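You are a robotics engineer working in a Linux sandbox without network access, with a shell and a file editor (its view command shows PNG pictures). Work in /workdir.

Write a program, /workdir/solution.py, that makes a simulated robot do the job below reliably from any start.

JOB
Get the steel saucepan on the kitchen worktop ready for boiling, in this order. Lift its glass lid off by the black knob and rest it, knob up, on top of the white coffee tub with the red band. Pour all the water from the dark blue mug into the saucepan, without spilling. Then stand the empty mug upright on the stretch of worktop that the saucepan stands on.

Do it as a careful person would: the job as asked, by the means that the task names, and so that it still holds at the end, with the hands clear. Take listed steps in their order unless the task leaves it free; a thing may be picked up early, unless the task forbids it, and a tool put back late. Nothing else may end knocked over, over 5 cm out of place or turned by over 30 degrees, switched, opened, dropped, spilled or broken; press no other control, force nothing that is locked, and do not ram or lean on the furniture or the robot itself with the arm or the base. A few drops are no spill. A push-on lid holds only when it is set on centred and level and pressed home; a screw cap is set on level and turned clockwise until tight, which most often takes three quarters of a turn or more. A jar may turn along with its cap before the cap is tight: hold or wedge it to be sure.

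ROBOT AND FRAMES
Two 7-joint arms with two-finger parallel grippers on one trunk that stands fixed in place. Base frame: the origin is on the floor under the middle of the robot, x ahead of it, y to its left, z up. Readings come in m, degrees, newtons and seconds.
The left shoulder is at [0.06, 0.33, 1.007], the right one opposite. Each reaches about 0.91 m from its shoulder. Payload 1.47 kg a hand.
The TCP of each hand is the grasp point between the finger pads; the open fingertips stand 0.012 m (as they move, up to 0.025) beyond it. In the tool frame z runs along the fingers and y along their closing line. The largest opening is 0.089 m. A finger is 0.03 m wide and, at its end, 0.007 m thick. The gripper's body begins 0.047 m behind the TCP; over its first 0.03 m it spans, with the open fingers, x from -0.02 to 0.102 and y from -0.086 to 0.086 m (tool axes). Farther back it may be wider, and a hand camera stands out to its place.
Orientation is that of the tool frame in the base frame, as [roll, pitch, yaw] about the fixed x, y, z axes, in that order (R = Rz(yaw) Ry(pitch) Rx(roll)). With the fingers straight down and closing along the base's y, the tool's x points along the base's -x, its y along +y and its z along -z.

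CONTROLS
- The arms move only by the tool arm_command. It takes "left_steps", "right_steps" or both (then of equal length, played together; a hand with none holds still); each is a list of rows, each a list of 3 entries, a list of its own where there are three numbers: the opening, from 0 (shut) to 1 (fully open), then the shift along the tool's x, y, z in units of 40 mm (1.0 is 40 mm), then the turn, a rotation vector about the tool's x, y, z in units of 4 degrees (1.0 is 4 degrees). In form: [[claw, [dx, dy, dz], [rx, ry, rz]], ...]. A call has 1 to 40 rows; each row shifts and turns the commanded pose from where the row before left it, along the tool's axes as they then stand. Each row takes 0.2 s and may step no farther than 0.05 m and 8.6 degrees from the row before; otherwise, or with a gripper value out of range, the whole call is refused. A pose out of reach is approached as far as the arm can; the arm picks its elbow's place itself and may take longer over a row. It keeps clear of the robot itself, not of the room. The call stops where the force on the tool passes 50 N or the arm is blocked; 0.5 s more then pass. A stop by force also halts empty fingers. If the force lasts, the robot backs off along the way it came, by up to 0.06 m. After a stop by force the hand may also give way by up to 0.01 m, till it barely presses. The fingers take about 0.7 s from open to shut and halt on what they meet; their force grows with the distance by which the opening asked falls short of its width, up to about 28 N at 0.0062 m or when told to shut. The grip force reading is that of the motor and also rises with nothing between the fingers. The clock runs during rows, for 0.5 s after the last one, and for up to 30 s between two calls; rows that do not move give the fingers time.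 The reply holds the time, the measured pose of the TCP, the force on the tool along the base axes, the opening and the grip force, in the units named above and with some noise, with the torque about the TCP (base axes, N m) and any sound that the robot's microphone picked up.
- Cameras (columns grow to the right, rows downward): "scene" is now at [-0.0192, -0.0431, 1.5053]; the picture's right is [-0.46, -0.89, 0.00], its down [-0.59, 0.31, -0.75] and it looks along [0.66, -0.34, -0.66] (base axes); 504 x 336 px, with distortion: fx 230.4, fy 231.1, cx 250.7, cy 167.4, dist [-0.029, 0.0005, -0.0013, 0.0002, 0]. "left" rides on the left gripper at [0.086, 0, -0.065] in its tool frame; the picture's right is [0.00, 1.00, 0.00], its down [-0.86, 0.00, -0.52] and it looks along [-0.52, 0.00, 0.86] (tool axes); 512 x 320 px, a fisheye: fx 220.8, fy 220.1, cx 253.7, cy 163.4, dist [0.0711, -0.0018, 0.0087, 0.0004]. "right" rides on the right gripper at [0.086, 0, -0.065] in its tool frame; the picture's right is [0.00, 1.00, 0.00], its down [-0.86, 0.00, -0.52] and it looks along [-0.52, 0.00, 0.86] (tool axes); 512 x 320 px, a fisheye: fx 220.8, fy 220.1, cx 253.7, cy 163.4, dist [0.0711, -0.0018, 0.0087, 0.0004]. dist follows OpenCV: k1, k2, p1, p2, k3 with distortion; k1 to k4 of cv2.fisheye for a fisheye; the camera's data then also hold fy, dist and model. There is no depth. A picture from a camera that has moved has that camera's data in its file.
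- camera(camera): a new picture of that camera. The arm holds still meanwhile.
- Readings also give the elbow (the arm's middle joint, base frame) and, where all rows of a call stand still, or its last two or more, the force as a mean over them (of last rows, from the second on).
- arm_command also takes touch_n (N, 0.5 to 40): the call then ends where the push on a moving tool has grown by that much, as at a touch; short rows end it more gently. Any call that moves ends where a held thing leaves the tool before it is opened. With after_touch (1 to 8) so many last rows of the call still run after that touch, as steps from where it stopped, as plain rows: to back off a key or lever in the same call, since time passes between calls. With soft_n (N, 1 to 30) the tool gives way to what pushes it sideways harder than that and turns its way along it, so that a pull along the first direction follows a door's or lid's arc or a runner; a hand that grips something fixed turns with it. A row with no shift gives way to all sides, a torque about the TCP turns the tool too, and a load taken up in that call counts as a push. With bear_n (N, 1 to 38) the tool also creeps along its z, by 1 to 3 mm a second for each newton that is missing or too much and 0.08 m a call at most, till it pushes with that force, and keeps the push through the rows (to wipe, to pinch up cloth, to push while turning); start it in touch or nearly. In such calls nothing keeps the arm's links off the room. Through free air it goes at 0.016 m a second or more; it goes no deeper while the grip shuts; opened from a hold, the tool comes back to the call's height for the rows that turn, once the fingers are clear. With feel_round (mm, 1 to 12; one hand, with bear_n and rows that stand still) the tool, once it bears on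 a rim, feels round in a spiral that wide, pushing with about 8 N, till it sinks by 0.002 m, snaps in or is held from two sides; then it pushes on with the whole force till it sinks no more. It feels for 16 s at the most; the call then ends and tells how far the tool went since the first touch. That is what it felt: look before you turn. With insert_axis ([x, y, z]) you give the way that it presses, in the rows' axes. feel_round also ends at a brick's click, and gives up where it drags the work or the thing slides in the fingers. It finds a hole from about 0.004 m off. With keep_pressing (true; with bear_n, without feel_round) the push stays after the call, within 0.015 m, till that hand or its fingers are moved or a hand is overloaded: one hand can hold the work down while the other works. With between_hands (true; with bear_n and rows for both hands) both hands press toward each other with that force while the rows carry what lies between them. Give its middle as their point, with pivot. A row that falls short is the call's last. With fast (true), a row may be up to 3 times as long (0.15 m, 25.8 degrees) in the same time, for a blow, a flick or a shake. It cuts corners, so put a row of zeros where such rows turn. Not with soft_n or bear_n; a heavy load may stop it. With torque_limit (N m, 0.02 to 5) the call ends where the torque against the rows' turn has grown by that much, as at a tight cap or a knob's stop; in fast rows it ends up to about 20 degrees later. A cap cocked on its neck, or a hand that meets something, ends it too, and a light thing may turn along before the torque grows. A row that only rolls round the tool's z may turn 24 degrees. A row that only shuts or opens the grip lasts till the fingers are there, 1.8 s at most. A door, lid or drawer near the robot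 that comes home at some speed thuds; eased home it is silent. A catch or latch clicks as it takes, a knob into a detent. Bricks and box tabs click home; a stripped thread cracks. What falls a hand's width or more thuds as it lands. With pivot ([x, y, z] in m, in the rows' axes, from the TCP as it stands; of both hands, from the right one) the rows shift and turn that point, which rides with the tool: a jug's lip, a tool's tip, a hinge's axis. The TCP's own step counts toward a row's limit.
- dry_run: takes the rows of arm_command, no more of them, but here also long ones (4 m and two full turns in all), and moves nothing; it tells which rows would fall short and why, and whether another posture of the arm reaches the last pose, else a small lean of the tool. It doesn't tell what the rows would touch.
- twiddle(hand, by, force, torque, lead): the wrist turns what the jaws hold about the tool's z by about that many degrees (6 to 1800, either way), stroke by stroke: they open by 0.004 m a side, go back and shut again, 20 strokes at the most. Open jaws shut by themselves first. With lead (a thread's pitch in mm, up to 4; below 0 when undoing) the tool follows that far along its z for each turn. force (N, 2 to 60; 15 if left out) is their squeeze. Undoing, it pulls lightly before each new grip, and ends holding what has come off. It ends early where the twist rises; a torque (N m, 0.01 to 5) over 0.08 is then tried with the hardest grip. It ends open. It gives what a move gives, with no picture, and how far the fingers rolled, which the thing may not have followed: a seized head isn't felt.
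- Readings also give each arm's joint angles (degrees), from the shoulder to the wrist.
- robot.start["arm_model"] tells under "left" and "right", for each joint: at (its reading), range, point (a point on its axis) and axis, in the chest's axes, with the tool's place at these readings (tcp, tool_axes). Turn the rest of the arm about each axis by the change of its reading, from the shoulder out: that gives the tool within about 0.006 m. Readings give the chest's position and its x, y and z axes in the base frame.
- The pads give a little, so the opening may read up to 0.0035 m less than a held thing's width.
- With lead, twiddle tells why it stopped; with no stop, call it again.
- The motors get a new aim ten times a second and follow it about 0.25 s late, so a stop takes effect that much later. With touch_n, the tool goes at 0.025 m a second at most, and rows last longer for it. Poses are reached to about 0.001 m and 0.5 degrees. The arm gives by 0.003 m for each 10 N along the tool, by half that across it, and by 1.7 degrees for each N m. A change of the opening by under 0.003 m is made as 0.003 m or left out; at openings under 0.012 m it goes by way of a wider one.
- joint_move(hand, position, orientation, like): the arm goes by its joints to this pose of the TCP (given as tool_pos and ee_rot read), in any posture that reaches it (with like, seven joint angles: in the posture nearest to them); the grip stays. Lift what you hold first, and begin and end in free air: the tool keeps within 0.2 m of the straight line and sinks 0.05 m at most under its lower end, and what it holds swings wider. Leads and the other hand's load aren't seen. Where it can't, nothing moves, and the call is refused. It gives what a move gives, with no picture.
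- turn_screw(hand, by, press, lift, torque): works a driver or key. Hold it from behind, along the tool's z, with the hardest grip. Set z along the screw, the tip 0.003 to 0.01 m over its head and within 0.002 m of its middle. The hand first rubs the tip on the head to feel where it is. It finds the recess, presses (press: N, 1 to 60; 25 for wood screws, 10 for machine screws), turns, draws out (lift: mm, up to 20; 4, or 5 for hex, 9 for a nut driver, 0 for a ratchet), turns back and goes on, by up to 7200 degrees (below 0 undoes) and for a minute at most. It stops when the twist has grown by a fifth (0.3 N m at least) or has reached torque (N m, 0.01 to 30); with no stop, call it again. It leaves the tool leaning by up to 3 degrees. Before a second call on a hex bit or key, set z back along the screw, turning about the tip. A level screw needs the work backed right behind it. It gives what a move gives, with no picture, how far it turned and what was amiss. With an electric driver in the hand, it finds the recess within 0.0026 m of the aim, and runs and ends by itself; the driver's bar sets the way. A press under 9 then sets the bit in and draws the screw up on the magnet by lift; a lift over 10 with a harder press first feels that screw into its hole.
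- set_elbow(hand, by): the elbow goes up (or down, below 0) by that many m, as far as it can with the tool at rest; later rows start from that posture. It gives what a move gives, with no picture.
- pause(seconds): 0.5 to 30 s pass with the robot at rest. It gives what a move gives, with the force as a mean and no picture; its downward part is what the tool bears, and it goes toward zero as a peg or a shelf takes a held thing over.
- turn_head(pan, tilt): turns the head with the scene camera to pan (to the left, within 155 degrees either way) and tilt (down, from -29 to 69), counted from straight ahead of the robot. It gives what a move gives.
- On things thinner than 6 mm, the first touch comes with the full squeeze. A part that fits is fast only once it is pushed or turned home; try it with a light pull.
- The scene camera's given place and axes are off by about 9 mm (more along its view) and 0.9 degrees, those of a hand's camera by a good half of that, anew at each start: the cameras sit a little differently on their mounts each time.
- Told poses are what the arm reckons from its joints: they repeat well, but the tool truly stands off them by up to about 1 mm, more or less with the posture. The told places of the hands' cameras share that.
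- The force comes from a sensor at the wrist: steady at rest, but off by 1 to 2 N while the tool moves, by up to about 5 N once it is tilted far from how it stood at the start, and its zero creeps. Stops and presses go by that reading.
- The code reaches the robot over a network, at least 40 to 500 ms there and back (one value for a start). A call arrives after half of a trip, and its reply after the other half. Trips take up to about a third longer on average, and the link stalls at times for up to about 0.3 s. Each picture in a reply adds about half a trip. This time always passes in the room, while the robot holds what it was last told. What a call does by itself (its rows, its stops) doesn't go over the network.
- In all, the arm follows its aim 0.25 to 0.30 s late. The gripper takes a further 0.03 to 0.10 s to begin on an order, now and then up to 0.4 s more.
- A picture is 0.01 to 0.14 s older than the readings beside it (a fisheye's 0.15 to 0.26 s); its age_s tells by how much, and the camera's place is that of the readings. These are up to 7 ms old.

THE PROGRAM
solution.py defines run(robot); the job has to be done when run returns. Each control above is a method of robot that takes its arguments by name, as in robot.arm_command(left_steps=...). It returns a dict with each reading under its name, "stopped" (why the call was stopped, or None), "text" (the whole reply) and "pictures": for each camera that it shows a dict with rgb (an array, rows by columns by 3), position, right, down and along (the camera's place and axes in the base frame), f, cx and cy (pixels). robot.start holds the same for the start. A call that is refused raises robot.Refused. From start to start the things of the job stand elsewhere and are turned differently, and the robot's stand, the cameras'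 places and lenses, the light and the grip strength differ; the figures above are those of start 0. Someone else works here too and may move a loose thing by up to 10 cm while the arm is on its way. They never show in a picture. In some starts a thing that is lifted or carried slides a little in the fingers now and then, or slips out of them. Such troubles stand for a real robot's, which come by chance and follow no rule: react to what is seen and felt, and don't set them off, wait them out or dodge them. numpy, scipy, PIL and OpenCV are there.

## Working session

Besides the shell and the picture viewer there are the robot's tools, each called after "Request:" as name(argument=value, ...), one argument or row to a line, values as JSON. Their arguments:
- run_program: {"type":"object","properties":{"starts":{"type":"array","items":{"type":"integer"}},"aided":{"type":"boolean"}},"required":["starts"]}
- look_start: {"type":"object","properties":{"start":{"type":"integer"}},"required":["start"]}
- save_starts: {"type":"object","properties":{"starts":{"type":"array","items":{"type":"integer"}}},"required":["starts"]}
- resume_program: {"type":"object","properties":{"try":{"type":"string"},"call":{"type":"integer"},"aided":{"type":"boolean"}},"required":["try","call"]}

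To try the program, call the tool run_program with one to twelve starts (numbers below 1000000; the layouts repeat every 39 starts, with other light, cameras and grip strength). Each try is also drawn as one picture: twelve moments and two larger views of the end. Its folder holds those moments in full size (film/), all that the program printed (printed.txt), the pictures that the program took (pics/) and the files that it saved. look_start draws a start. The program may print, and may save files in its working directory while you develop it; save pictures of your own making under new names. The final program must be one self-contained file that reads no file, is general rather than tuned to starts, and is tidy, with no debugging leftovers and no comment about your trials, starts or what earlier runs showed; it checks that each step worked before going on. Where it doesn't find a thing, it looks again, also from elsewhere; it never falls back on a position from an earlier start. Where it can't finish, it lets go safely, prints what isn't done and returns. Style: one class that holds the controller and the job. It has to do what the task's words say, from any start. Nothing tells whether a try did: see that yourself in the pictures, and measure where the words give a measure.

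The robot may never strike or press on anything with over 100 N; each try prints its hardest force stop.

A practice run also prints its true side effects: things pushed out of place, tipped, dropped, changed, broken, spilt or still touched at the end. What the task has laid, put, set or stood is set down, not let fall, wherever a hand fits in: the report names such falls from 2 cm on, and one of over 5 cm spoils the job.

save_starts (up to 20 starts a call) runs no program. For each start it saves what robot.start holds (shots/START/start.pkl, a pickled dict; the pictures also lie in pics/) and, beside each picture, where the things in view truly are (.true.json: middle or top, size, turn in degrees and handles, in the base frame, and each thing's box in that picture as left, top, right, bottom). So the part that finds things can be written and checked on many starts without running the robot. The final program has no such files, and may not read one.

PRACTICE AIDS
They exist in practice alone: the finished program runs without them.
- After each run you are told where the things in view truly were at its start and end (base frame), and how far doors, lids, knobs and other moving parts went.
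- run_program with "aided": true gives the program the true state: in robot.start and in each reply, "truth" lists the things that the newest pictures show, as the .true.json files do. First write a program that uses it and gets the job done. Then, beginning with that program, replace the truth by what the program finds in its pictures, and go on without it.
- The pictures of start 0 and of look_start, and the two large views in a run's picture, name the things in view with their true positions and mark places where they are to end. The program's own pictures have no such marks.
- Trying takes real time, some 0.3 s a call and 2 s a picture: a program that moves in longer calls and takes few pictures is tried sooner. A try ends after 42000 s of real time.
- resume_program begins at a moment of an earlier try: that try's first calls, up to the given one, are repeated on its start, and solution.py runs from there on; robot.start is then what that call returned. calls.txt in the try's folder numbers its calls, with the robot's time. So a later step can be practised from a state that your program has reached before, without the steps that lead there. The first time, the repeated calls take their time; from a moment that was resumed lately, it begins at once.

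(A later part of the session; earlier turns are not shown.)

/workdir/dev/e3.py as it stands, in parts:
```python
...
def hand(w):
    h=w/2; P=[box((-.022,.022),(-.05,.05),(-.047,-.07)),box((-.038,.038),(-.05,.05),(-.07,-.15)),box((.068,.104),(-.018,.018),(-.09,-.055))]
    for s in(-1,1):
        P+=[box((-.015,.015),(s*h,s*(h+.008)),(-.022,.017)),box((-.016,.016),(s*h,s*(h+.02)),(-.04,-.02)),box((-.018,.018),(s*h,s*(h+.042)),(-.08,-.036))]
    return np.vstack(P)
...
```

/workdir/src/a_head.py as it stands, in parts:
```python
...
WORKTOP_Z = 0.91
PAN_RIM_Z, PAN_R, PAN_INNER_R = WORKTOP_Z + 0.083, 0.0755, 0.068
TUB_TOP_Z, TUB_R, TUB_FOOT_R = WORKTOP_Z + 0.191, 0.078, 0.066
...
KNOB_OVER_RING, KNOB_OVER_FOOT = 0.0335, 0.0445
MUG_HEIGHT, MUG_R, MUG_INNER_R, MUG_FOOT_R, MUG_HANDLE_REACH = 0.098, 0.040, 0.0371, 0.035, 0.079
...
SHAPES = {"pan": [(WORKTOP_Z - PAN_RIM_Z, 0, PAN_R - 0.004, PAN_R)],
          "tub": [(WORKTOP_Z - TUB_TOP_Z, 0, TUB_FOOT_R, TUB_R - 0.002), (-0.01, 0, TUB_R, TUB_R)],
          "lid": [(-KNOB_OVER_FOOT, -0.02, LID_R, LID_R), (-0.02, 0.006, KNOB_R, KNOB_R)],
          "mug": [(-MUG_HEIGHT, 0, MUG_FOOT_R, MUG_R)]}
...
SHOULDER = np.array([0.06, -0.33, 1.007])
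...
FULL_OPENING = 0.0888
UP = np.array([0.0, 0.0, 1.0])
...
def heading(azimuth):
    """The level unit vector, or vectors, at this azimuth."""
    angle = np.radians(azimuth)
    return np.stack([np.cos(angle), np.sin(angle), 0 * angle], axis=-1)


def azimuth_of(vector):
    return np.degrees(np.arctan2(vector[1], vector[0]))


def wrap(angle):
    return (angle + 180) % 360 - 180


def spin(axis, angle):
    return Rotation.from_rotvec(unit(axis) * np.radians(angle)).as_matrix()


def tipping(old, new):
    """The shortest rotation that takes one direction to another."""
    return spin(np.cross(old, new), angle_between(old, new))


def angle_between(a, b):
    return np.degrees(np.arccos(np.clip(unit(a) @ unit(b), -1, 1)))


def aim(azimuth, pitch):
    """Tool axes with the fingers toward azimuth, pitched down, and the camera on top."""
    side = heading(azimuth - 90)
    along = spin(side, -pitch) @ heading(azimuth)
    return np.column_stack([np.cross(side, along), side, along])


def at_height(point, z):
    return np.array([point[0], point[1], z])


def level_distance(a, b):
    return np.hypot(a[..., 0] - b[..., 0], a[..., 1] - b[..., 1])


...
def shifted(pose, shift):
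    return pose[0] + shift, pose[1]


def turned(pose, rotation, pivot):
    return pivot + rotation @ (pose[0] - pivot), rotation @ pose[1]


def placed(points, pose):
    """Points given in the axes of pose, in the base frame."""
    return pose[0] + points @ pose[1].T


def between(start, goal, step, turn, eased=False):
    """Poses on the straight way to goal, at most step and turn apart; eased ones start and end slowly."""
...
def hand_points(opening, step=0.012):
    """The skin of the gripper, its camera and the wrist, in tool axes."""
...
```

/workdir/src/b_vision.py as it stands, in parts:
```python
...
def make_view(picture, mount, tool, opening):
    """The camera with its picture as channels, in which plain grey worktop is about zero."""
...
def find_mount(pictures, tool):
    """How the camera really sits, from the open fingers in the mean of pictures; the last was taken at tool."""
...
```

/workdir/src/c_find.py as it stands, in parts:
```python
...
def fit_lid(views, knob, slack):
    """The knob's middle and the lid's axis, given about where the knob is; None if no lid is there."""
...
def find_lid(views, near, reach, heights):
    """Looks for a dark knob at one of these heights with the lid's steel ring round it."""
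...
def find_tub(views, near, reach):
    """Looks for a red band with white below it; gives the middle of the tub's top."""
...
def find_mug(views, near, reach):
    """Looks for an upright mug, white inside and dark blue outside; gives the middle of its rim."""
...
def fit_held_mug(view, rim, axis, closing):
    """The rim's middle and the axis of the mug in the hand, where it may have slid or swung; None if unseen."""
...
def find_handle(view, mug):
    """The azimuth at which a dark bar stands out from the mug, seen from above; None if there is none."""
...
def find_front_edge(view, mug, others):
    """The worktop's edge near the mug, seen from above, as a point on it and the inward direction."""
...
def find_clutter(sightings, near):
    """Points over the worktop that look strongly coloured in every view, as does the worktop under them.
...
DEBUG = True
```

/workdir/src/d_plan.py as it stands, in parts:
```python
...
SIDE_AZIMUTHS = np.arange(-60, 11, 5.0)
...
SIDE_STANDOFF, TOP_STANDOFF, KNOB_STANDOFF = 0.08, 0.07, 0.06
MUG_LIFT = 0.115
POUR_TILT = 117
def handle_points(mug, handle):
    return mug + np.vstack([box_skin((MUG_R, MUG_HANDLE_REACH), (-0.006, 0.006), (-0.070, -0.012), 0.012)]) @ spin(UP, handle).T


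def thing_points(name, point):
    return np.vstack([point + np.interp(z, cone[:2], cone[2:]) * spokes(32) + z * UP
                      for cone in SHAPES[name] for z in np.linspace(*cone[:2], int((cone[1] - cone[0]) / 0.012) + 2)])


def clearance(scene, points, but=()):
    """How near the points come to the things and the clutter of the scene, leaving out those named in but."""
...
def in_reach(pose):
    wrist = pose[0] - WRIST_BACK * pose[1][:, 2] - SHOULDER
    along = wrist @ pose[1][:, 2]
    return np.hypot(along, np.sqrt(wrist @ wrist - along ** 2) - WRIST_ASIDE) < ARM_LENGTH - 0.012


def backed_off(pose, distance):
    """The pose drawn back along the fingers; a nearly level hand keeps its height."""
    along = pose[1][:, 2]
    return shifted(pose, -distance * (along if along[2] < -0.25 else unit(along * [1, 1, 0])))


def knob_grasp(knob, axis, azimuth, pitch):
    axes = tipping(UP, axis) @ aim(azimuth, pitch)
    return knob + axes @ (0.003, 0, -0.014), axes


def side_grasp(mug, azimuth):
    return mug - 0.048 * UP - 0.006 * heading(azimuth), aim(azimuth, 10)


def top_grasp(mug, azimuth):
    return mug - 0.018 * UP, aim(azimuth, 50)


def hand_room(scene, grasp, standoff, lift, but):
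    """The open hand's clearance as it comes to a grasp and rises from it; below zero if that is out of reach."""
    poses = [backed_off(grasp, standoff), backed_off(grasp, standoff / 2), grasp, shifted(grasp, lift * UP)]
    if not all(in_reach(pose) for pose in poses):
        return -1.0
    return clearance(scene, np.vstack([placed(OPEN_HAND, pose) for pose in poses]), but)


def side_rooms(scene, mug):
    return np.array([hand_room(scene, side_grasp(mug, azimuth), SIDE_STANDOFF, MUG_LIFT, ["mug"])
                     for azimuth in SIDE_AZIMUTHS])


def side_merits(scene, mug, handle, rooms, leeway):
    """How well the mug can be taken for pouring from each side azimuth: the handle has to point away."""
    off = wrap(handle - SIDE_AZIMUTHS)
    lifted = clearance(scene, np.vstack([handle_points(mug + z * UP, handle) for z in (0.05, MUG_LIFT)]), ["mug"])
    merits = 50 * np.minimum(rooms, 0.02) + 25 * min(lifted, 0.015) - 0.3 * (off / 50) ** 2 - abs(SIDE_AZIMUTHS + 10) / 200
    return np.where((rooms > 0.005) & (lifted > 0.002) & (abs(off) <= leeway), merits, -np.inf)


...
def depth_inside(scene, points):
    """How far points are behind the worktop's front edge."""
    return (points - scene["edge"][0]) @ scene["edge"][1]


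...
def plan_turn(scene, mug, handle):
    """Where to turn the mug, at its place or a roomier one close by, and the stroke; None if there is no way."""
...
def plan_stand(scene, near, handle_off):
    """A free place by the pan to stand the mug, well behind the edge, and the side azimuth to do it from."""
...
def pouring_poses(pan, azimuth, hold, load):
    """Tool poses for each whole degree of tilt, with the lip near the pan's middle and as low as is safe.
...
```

```bash
cd /workdir/src; sed -i 's/<= 110$/<= 90/' d_plan.py; cat > e_job.py <<'EOF'
# ---------------------------------------------------------------- the job

LOOKOUTS = [(np.array(place), aim(azimuth, pitch)) for place, azimuth, pitch in (
    ((0.36, -0.25, 1.18), 0, 45), ((0.40, -0.36, 1.20), 15, 28), ((0.43, -0.22, 1.20), 0, 25),
    ((0.44, -0.06, 1.20), -25, 30), ((0.44, -0.02, 1.25), 0, 35), ((0.44, -0.17, 1.27), -15, 40),
    ((0.37, -0.43, 1.22), 5, 35))]
WORK_AREA = np.array([0.64, -0.23]), 0.36
LOOKOUT_POSTURE = [0, -50, 5, 140, 0, 40, 0]
LEFT_PARKING = np.array([0.32, 0.33, 1.27])
KNOB_OPENING = 0.75
ATTEMPTS = 8


class SaucepanJob:
    """Controls the robot and does the job. A step that fails raises RuntimeError and is tried afresh."""

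    def __init__(self, robot):
        self.robot = robot
        self.readings = dict(robot.start)
        self.grip = 1.0
        self.mount = None        # how the hand's camera really sits
        self.scene = {}          # where the things last were seen
        self.sightings = []      # views, each with where the mug then stood
        self.lid_axis = UP
        self.handle = None       # azimuth of the mug's handle
        self.held = None         # "lid" or "mug"
        self.hold = None         # its point and axis, in tool axes
        self.held_width = None
        self.taken_at = None     # the pose in which it was taken
        self.blocked = []        # side azimuths from which the hand met something
        self.full_weight = None
        self.undone = ["the lid is not on the tub", "the water is not poured", "the mug is not stood down"]

    # ---- moving

    def pose(self, hand="right"):
        return (np.array(self.readings[hand + "_tool_pos"]),
                Rotation.from_euler("xyz", self.readings[hand + "_ee_rot"], degrees=True).as_matrix())

    def rows(self, poses, hand="right"):
        rows = []
        for (place, axes), (next_place, next_axes) in zip([self.pose(hand)] + poses, poses):
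            turn = Rotation.from_matrix(axes.T @ next_axes).as_rotvec(degrees=True)
            rows.append([self.grip if hand == "right" else 1.0,
                         (axes.T @ (next_place - place) / 0.04).tolist(), (turn / 4).tolist()])
        return rows

    def follow(self, poses, touch=None, hand="right"):
        """Plays the poses, one a row, and lets the arm settle. With touch (N), tells whether it met something."""
        poses = poses + [poses[-1]] * 2
        options = {} if touch is None else {"touch_n": touch}
        for first in range(0, len(poses), 40):
            reply = self.robot.arm_command(**{hand + "_steps": self.rows(poses[first:first + 40], hand)}, **options)
            self.readings.update(reply)
            if DEBUG: self.log(reply)
            if self.held and self.width() < self.held_width - 0.012 or "left the tool" in (reply["stopped"] or ""):
                raise RuntimeError(f"the {self.held} slipped out of the fingers")
            if reply["stopped"] and touch is not None:
                return True
            if reply["stopped"]:
                raise RuntimeError("the arm was stopped: " + reply["stopped"])
        if np.linalg.norm(self.pose(hand)[0] - poses[-1][0]) > 0.008 or np.trace(self.pose(hand)[1].T @ poses[-1][1]) < 2.995:
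            raise RuntimeError("the arm fell short of a pose")
        return False

    def move(self, *goals, gently=False):
        """Goes straight from goal to goal; a held thing is carried slowly."""
        step, turn = (0.008, 2) if gently else {None: (0.04, 7), "lid": (0.02, 4), "mug": (0.016, 4)}[self.held]
        poses = [self.pose()]
        for goal in goals:
            poses += between(poses[-1], goal, step, turn, eased=bool(self.held))
        self.follow(poses[1:])

    def feel(self, goal, force):
        """Goes slowly toward goal and tells whether something was touched on the way."""
        return self.follow(between(self.pose(), goal, 0.005, 2), touch=force)

    def body(self):
        """The points of the hand and of what it holds, in tool axes."""
        points = [hand_points(self.width())]
        if self.held:
            point, axis = self.hold
            points.append(placed(thing_points(self.held, np.zeros(3)), (point, tipping(UP, axis))))
        if self.held == "mug":
            points.append(self.held_handle)
        return np.vstack(points)

    def travel(self, goal):
        """Goes to goal, rising first as far as it takes to pass over the things."""
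        start, body = self.pose(), self.body()

        def room(poses):
            return clearance(self.scene, np.vstack([placed(body, pose) for pose in poses]), [self.held])

        wanted = min(0.02, room([start, goal]) - 0.002)
        for z in np.arange(min(start[0][2], goal[0][2]), 1.24, 0.015):
            up, over = (shifted(pose, max(0, z - pose[0][2]) * UP) for pose in (start, goal))
            if room(between(up, over, 0.015, 4)) >= wanted:
                self.move(up, over, goal)
                return
        raise RuntimeError("there is no clear way for the hand")

    def width(self):
        return self.readings["right_gripper_width"]

    def set_grip(self, grip):
        self.grip = grip
        self.readings.update(self.robot.arm_command(right_steps=[[grip, [0, 0, 0], [0, 0, 0]]] * 3))

    def weigh(self):
        """The load on the tool (N), with the sensor's offset in it."""
        self.readings.update(self.robot.pause(seconds=0.6))
        return -self.readings["right_ft_force"][2]

    # ---- looking

    def picture(self):
        return self.robot.camera(camera="right")["pictures"]["right"]

    def look(self):
        return make_view(self.picture(), self.mount, self.pose(), self.width())

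    def find_all(self, views):
        """Notes whichever of the things these views show."""
        lid = find_lid(views, *WORK_AREA, [PAN_RIM_Z + KNOB_OVER_RING + 0.001])
        for name, point in (("lid", lid and lid[0]), ("pan", lid and at_height(lid[0], PAN_RIM_Z)),
                            ("tub", find_tub(views, *WORK_AREA)), ("mug", find_mug(views, *WORK_AREA))):
            if point is not None:
                self.scene[name] = point
        if "mug" in self.scene:
            self.sightings += [(view, self.scene["mug"]) for view in views]

    def survey(self):
        """Parks the left arm, learns how the right hand's camera sits, and finds the things."""
        left = self.pose("left")
        self.follow(between(left, (LEFT_PARKING, left[1]), 0.04, 7), hand="left")
        orientation = Rotation.from_matrix(LOOKOUTS[0][1]).as_euler("xyz", degrees=True)
        self.readings.update(self.robot.joint_move(hand="right", position=LOOKOUTS[0][0].tolist(),
                                                   orientation=orientation.tolist(), like=LOOKOUT_POSTURE))
        shots = []
        for lookout in LOOKOUTS:
            self.move(lookout)
            shots.append((self.picture(), self.pose()))
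            if len(shots) >= 4:
                self.mount = find_mount([picture for picture, _ in shots], self.pose())
            if self.mount is not None:
                self.find_all([make_view(picture, self.mount, pose, FULL_OPENING) for picture, pose in shots[-4:]])
            if set(SHAPES) <= set(self.scene):
                return
        raise RuntimeError("not seen: " + ", ".join(sorted(set(SHAPES) - set(self.scene))))

    def seek(self, name, find):
        """Looks from one lookout after another until find makes the thing out in the newest views."""
        views = []
        for lookout in LOOKOUTS:
            self.travel(lookout)
            views.append(self.look())
            found = find(views[-3:], *WORK_AREA) if len(views) >= 3 else None
            if found is not None:
                return found
        raise RuntimeError(f"the {name} is not to be seen")

    def see(self, name, view):
        """Finds a thing in one view, near where it last was, and notes its place; tells how far it has moved."""
        old = self.scene[name]
        if name == "lid":
            point, axis = find_lid([view], old, 0.12, [old[2]]) or (None, None)
        else:
            point = {"pan": find_pan, "tub": find_tub, "mug": find_mug}[name]([view], old, 0.13)
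        if point is None:
            raise RuntimeError(f"the {name} is not where it was")
        if name == "lid":
            self.lid_axis = axis if angle_between(axis, UP) > 4 else UP
            if level_distance(old, self.scene["pan"]) < 0.01:
                self.scene["pan"] = at_height(point, PAN_RIM_Z)
        self.scene[name] = point
        if DEBUG: print("see", name, point)
        return np.linalg.norm(point - old)

    def renew(self, name, view):
        """Notes a thing's place from this view if it shows there, and else looks round for it."""
        try:
            self.see(name, view)
        except RuntimeError:
            self.scene[name] = self.seek(name, {"pan": find_pan, "tub": find_tub, "mug": find_mug}[name])

    # ---- taking and putting down

    def take(self, name, grasp, standoff, opening, widths, stray):
        """Grips a thing. grasp() is the pose for its newest place; it may be found stray away from the plan."""
        planned = self.scene[name]
        self.grip = opening
        for _ in range(3):
            self.travel(backed_off(grasp(), standoff))
            moved = self.see(name, self.look())
            if np.linalg.norm(self.scene[name] - planned) > stray:
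                raise RuntimeError(f"the {name} has been moved")
            if moved < 0.012:
                break
        self.move(backed_off(grasp(), standoff - 0.015))
        try:
            if self.feel(grasp(), 4):
                raise RuntimeError(f"the hand met something on its way to the {name}")
            self.check_between_fingers(name)
            self.set_grip(0.0)
            if not widths[0] < self.width() < widths[1]:
                raise RuntimeError(f"the fingers missed the {name}")
        except RuntimeError:
            self.set_grip(opening)
            self.move(backed_off(self.pose(), standoff))
            raise
        place, axes = self.taken_at = self.pose()
        self.held, self.held_width = name, self.width()
        self.hold = axes.T @ (self.scene[name] - place), axes.T @ (self.lid_axis if name == "lid" else UP)
        if name == "mug":
            self.held_handle = (handle_points(self.scene["mug"], self.handle) - place) @ axes

    def check_between_fingers(self, name):
        """Makes sure by a last look that the thing has stayed where the hand now is."""
        found = self.fit_held(name, self.scene[name], self.lid_axis if name == "lid" else UP)
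        if found is None or np.linalg.norm(found[0] - self.scene[name]) > 0.008:
            raise RuntimeError(f"the {name} is not between the fingers")

    def fit_held(self, name, point, axis):
        view = self.look()
        if name == "lid":
            return fit_lid([view], point, np.array([0.005, 0.005, 0.002]))
        return fit_held_mug(view, point, axis, self.pose()[1][:, 1])

    def measure_hold(self):
        """Sees how the held thing now lies in the fingers, since it may slide."""
        place, axes = self.pose()
        found = self.fit_held(self.held, place + axes @ self.hold[0], axes @ self.hold[1])
        if found is None:
            raise RuntimeError(f"the {self.held} is not to be made out in the hand")
        self.hold = axes.T @ (found[0] - place), axes.T @ found[1]
        if DEBUG: print("hold", self.hold[0] * 1000, angle_between(found[1], UP))

    def holding_at(self, point, axes):
        """The tool pose, turned about like axes, in which the held thing is upright with its point there."""
        axes = tipping(axes @ self.hold[1], UP) @ axes
        return point - axes @ self.hold[0], axes

    def put_down(self, goal, opening, standoff, force=3):
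        """Lowers the held thing from just above goal until it stands, lets go, and draws back."""
        if not self.feel(shifted(goal, -0.012 * UP), force) or self.pose()[0][2] > goal[0][2] + 0.022:
            raise RuntimeError(f"the {self.held} did not come to rest where it should")
        self.release(opening, standoff)

    def release(self, opening, standoff):
        self.scene[self.held] = placed(self.hold[0], self.pose())
        self.held = None
        self.set_grip(opening)
        self.move(backed_off(self.pose(), standoff), gently=True)

    def recover(self):
        """After a failed step: puts what is still held back where it was taken, and opens the hand."""
        if self.held and self.width() > self.held_width - 0.012:
            try:
                self.travel(shifted(self.taken_at, 0.03 * UP))
                self.feel(shifted(self.taken_at, -0.015 * UP), 3)
                self.release(1.0, SIDE_STANDOFF)
            except RuntimeError as trouble:
                print("While putting back:", trouble)
        if self.held and self.width() < self.held_width - 0.012:
            self.held = None
            self.move(shifted(self.pose(), np.clip(1.16 - self.pose()[0][2], 0, 0.1) * UP))
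        if not self.held:
            self.set_grip(1.0)

    def insist(self, step):
        """Repeats a step until it tells that it is done. It is told whether it has just failed."""
        failed = False
        for _ in range(ATTEMPTS):
            try:
                if step(failed):
                    return
                failed = False
            except RuntimeError as trouble:
                print("Trying again:", trouble)
                failed = True
                self.recover()
                if self.held:
                    raise
        raise RuntimeError("too many attempts")

    # ---- the lid

    def lid_step(self, look_round):
        """Carries the lid onto the tub; tells whether it then lies there level and centred."""
        if look_round:
            heights = np.arange(WORKTOP_Z + 0.03, TUB_TOP_Z + 0.07, 0.007)
            self.scene["lid"], self.lid_axis = self.seek("lid", lambda *search: find_lid(*search, heights))
        on_tub = self.scene["tub"] + KNOB_OVER_FOOT * UP
        for azimuth, pitch in ((-10, 32), (0, 32), (5, 24), (10, 16), (-30, 32), (-45, 45), (20, 45), (0, 60)):
            def grasp():
                return knob_grasp(self.scene["lid"], self.lid_axis, azimuth, pitch)

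            if (in_reach(shifted(knob_grasp(on_tub, UP, azimuth, pitch), 0.025 * UP))
                    and hand_room(self.scene, grasp(), KNOB_STANDOFF, 0.05, ["lid"]) > 0.005):
                break
        else:
            raise RuntimeError("the lid or the tub is out of reach")
        self.take("lid", grasp, KNOB_STANDOFF, KNOB_OPENING, (0.028, 0.042), 0.13)
        self.move(shifted(self.pose(), 0.03 * UP), gently=True)
        self.measure_hold()
        axes = aim(azimuth, pitch)
        lookout = at_height(self.scene["lid"], on_tub[2] + 0.025)
        gap = level_distance(lookout, on_tub)
        self.travel(self.holding_at(lookout, axes))
        if gap < 0.15:
            self.travel(self.holding_at(on_tub + 0.025 * UP - 0.18 * heading(azimuth), axes))
        self.see("tub", self.look())
        on_tub = self.scene["tub"] + KNOB_OVER_FOOT * UP
        self.travel(self.holding_at(on_tub + 0.025 * UP, axes))
        self.measure_hold()
        self.move(self.holding_at(on_tub + 0.018 * UP, axes), gently=True)
        self.put_down(self.holding_at(on_tub, axes), KNOB_OPENING, KNOB_STANDOFF, 4)
        return self.lid_on_tub()

    def lid_on_tub(self):
        """Looks from the front of the tub at whether the lid lies level and centred on it."""
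        self.grip = 1.0
        self.travel((self.scene["tub"] + 0.09 * UP - 0.17 * heading(-15), aim(-15, 25)))
        view = self.look()
        self.see("tub", view)
        self.scene["lid"] = at_height(self.scene["lid"], TUB_TOP_Z + KNOB_OVER_FOOT)
        self.see("lid", view)
        off = self.scene["lid"] - self.scene["tub"] - KNOB_OVER_FOOT * UP
        if DEBUG: print("lid off", off, self.lid_axis)
        return np.hypot(*off[:2]) < 0.018 and abs(off[2]) < 0.01 and angle_between(self.lid_axis, UP) < 10

    # ---- the mug

    def look_down_on_mug(self):
        """Finds the mug, its handle, the worktop's edge and the clutter round it from straight above."""
        for azimuth in (-15, 10, -40):
            place = at_height(self.scene["mug"], 1.18) - 0.035 * heading(azimuth)
            self.travel(next(pose for pose in ((place, aim(azimuth, pitch)) for pitch in (55, 45, 35, 25)) if in_reach(pose)))
            view = self.look()
            moved = self.see("mug", view)
            mug = self.scene["mug"]
            self.handle = find_handle(view, mug)
            edge = self.scene.get("edge") or find_front_edge(view, mug, [self.scene["pan"], self.scene["tub"]])
            if moved < 0.03 and self.handle is not None and edge is not None:
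                self.scene["edge"] = edge
                self.sightings.append((view, mug))
                clutter = find_clutter(self.sightings, mug)
                self.scene["clutter"] = KDTree(clutter[depth_inside(self.scene, clutter) > 0])
                return view
        raise RuntimeError("the mug's handle or the worktop's edge is not to be seen")

    def turn_mug(self):
        """Takes the mug from above and turns it, just off the worktop, so that its handle points away."""
        plan = plan_turn(self.scene, self.scene["mug"], self.handle)
        if plan is None:
            raise RuntimeError("there is no room to take the mug")
        spot, (first, last) = plan
        if DEBUG: print("turn", plan)
        shift = (spot - self.scene["mug"]) * [1, 1, 0]
        self.take("mug", lambda: top_grasp(self.scene["mug"], first), TOP_STANDOFF, 1.0, (0.068, 0.084), 0.008)
        lifted, pivot = shifted(self.pose(), 0.008 * UP), self.scene["mug"] + shift
        self.move(lifted, shifted(lifted, shift), gently=True)
        self.move(*[turned(shifted(lifted, shift), spin(UP, (last - first) * part), pivot) for part in (1,)])
        self.put_down(shifted(self.pose(), -0.008 * UP), 1.0, TOP_STANDOFF)

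    def mug_step(self, look_round):
        """Turns the mug if it has to, else pours from it and stands it down; tells when all that is done."""
        if look_round:
            self.scene["mug"] = self.seek("mug", find_mug)
        view = self.look_down_on_mug()
        mug = self.scene["mug"]
        if len(self.undone) == 1 and depth_inside(self.scene, mug) > MUG_FOOT_R and level_distance(mug, self.scene["pan"]) < 0.26:
            return True
        self.renew("pan", view)
        merits = side_merits(self.scene, mug, self.handle, side_rooms(self.scene, mug), 52)
        if not np.isfinite(merits.max()):
            self.turn_mug()
            return False
        azimuth = SIDE_AZIMUTHS[np.argmax(merits)]
        handle_off = wrap(self.handle - azimuth)
        if DEBUG: print("side", azimuth, handle_off)
        self.take("mug", lambda: side_grasp(self.scene["mug"], azimuth), SIDE_STANDOFF, 1.0, (0.068, 0.084), 0.008)
        self.move(shifted(self.pose(), MUG_LIFT * UP))
        if len(self.undone) > 1:
            self.pour()
        stand = plan_stand(self.scene, mug, handle_off)
        if stand is None:
            raise RuntimeError("there is no free place for the mug")
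        spot, azimuth = stand
        self.travel(self.holding_at(spot + 0.03 * UP, aim(azimuth, 10)))
        self.measure_hold()
        self.move(self.holding_at(spot + 0.012 * UP, aim(azimuth, 10)), gently=True)
        self.put_down(self.holding_at(spot, aim(azimuth, 10)), 1.0, SIDE_STANDOFF)
        return False

    def plan_pour(self):
        """Pouring poses that the arm can follow and that keep clear of the other things."""
        pan, body = self.scene["pan"], self.body()
        for offset in (-7, -20, 6, -33):
            poses = pouring_poses(pan, azimuth_of(pan - SHOULDER) + offset, self.hold, body)
            reply = self.robot.dry_run(right_steps=self.rows(poses[::9]))
            if (not reply.get("right hand would fall short")
                    and clearance(self.scene, np.vstack([placed(body, pose) for pose in poses[::9]]), ["mug", "pan"]) > 0.01):
                return poses
        raise RuntimeError("there is no room to pour")

    def pour(self):
        """Empties the held mug into the pan in one even turn, brisk enough that no water runs down its side."""
        self.measure_hold()
        poses = self.plan_pour()
        self.travel(poses[0])
        if self.full_weight is None:
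            self.full_weight = self.weigh()
        if DEBUG: print("weight", self.full_weight)
        try:
            for _ in range(3):
                self.follow(poses[0:25:3])
                self.measure_hold()
                moved = self.see("pan", self.look())
                poses = self.plan_pour()
                if moved < 0.015:
                    break
                self.move(shifted(poses[0], 0 * UP))
            else:
                raise RuntimeError("the pan does not stay in its place")
            self.move(poses[24], gently=True)
            self.follow(poses[27::3])
            self.robot.pause(seconds=2.5)
            self.measure_hold()
            emptied = angle_between(self.pose()[1] @ self.hold[1], UP) > 100
        finally:
            if self.width() > self.held_width - 0.012:
                tilt = min(int(angle_between(self.pose()[1] @ self.hold[1], UP)), POUR_TILT)
                self.follow([shifted(pose, 0.005 * UP) for pose in poses[tilt:0:-5]] + [poses[0]])
        lighter = self.full_weight - self.weigh()
        if DEBUG: print("lighter", lighter)
        if not emptied or lighter < 0.15:
            raise RuntimeError("the water has not left the mug")
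        self.undone.remove("the water is not poured")

    # ---- the whole

    def log(self, reply):
        r = self.readings
        print("%.0f" % r["time_s"], r["right_tool_pos"], "F", r["right_ft_force"], "w", r["right_gripper_width"],
              [int(a) for a in r["right_joint angles"]], (reply["stopped"] or "")[:60], file=LOG)

    def run(self):
        try:
            self.survey()
            self.insist(self.lid_step)
            self.undone.remove("the lid is not on the tub")
            self.insist(self.mug_step)
            self.undone.remove("the mug is not stood down")
            self.travel(LOOKOUTS[2])
        except (RuntimeError, self.robot.Refused) as trouble:
            print("Giving up:", trouble)
        print("Not done: " + "; ".join(self.undone) if self.undone else "Done.")


def run(robot):
    SaucepanJob(robot).run()
EOF
cat > ../dev/build.sh <<'EOF'
#!/bin/bash
# build.sh dev|final
cd /workdir/src
if [ "$1" = final ]; then cat a_head.py b_vision.py c_find.py d_plan.py e_job.py | python ../dev/strip.py > ../solution.py
else cat a_head.py ../dev/dbg_head.py b_vision.py c_find.py d_plan.py e_job.py ../dev/dbg_tail.py > ../solution.py; fi
python -m py_compile ../solution.py && wc -l ../solution.py
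EOF
chmod +x ../dev/build.sh
cat > ../dev/dbg_head.py <<'EOF'
import builtins, pickle, traceback
LOG = open("log.txt", "w", buffering=1)
np.set_printoptions(precision=4, suppress=True, linewidth=170, legacy="1.25")
def print(*a, file=None):
    builtins.print(*a, file=LOG)
    if file is None and a and isinstance(a[0], str) and a[0][:4] in ("Tryi", "Givi", "Not ", "Done", "Whil"): builtins.print(*a)
EOF
cat > ../dev/dbg_tail.py <<'EOF'
_look = SaucepanJob.look
SHOTS = []
def look(self):
    p = self.picture(); SHOTS.append((p, self.mount, self.pose(), self.width(), dict((k, v) for k, v in self.scene.items() if k != "clutter"), self.held, self.hold, traceback.extract_stack()[-2].name))
    print("LOOK", len(SHOTS) - 1, SHOTS[-1][-1], "t=%.0f" % self.readings["time_s"])
    return make_view(p, self.mount, self.pose(), self.width())
SaucepanJob.look = look
def run(robot):
    try: SaucepanJob(robot).run()
    finally: pickle.dump(SHOTS, open("shots.pkl", "wb"))
EOF
../dev/build.sh dev; cd ../dev; python p1.py
```

```text
1141 ../solution.py
0 164.0 turn -60.0->50.0 by 0.042 side -60.0 off -26 room 0.050  1.3
2 146.0 turn -75.0->55.0 by 0.000 side -60.0 off -24 room 0.044  1.2
6 63.0 turn 20.0->-40.0 by 0.051 side -10.0 off 13 room 0.035  0.9
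8 -174.0 turn -35.0->55.0 by 0.000 side -60.0 off -24 room 0.046  1.0
11 137.0 turn -70.0->55.0 by 0.000 side -60.0 off -38 room 0.045  1.0
13 -152.0 turn -15.0->40.0 by 0.000 side -60.0 off -37 room 0.035  1.4
18 -174.0 turn -35.0->45.0 by 0.000 side -60.0 off -34 room 0.037  1.5
21 61.0 turn 20.0->-40.0 by 0.000 side -10.0 off 11 room 0.040  0.7
23 60.0 turn 15.0->-35.0 by 0.000 side -15.0 off 25 room 0.021  0.8
27 -121.0 turn 15.0->55.0 by 0.000 side -50.0 off -31 room 0.020  0.9
28 -158.0 turn -20.0->40.0 by 0.000 side -60.0 off -38 room 0.045  0.9
29 -140.0 NO PLAN  0.6
30 161.0 turn -60.0->55.0 by 0.000 side -60.0 off -24 room 0.050  1.2
31 165.0 turn -45.0->60.0 by 0.030 side -55.0 off -35 room 0.042  1.2
32 -144.0 turn -5.0->60.0 by 0.000 side -55.0 off -24 room 0.050  0.7
33 52.0 turn 15.0->-35.0 by 0.000 side -20.0 off 22 room 0.022  0.8
34 166.0 turn -50.0->60.0 by 0.032 side -60.0 off -24 room 0.039  1.1
36 128.0 turn -10.0->-25.0 by 0.076 turn 70.0->-50.0 by 0.000 side -10.0 off 3 room 0.050  2.0
37 138.0 turn -85.0->65.0 by 0.054 side -50.0 off -22 room 0.050  1.2
13 93 [-0.257  0.002] 0.119 NO PLAN 
29 71 [-0.322 -0.073] 0.178 NO PLAN 
8 -111 [-0.276 -0.016] 0.145 NO PLAN 
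126
```

Request:
run_program(
  starts=[16],
)

```text
start 16: the program ran to its end; ended at 294 s after 167 calls; force stops 0; side effects: none; picture: runs/012_start16/film.png
truly, at the start (base frame, m): saucepan lid middle [0.509, -0.311, 1.008], turned -135.0 degrees; coffee tub middle [0.753, -0.237, 1.004], turned -135.0 degrees; mug middle [0.629, -0.134, 0.959], turned 21.0 degrees; saucepan middle [0.459, -0.361, 0.951], turned -135.0 degrees; left kitchen worktop top [0.715, -0.371, 0.91], turned -135.0 degrees; striped dish towel middle [0.593, -0.397, 1.379], its own corners [[0.585, -0.381, 1.164], [0.586, -0.437, 1.18], [0.524, -0.379, 1.581], [0.644, -0.375, 1.492]], 14% lying open; lid middle [0.753, -0.237, 1.096], turned -135.0 degrees; plastic cup middle [0.778, -0.014, 0.965], turned -135.0 degrees
truly, at the end (base frame, m): saucepan lid middle [0.755, -0.237, 1.126], turned -135.0 degrees; coffee tub middle [0.753, -0.237, 1.004], turned -135.0 degrees; mug middle [0.628, -0.135, 0.959], turned 16.0 degrees; saucepan middle [0.459, -0.361, 0.951], turned -135.0 degrees; left kitchen worktop top [0.715, -0.371, 0.91], turned -135.0 degrees; striped dish towel middle [0.593, -0.397, 1.379], its own corners [[0.585, -0.381, 1.164], [0.586, -0.437, 1.18], [0.524, -0.379, 1.581], [0.644, -0.375, 1.492]], 14% lying open; lid middle [0.753, -0.237, 1.096], turned -135.0 degrees; slotted spoon middle [0.752, -0.509, 1.081], turned 150.0 degrees; wooden spoon middle [0.763, -0.57, 1.068], turned -136.0 degrees; wooden spatula middle [0.802, -0.489, 1.068], turned 90.0 degrees
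Trying again: the pan is not where it was
Trying again: the pan is not where it was
Trying again: the pan is not where it was
Trying again: the pan is not where it was
Trying again: the arm was stopped: stopped in row 7 (right hand): the arm was blocked (forearm on something outside); the commanded pose is now the measured one
Trying again: the arm was stopped: stopped in row 7 (right hand): the arm was blocked (forearm on something outside); the commanded pose is now the measured one
Trying again: the arm was stopped: stopped in row 7 (right hand): the arm was blocked (forearm on something outside); the commanded pose is now the measured one
Trying again: the arm was stopped: stopped in row 7 (right hand): the arm was blocked (forearm on something outside); the commanded pose is now the measured one
Giving up: too many attempts
Not done: the water is not poured; the mug is not stood down
```

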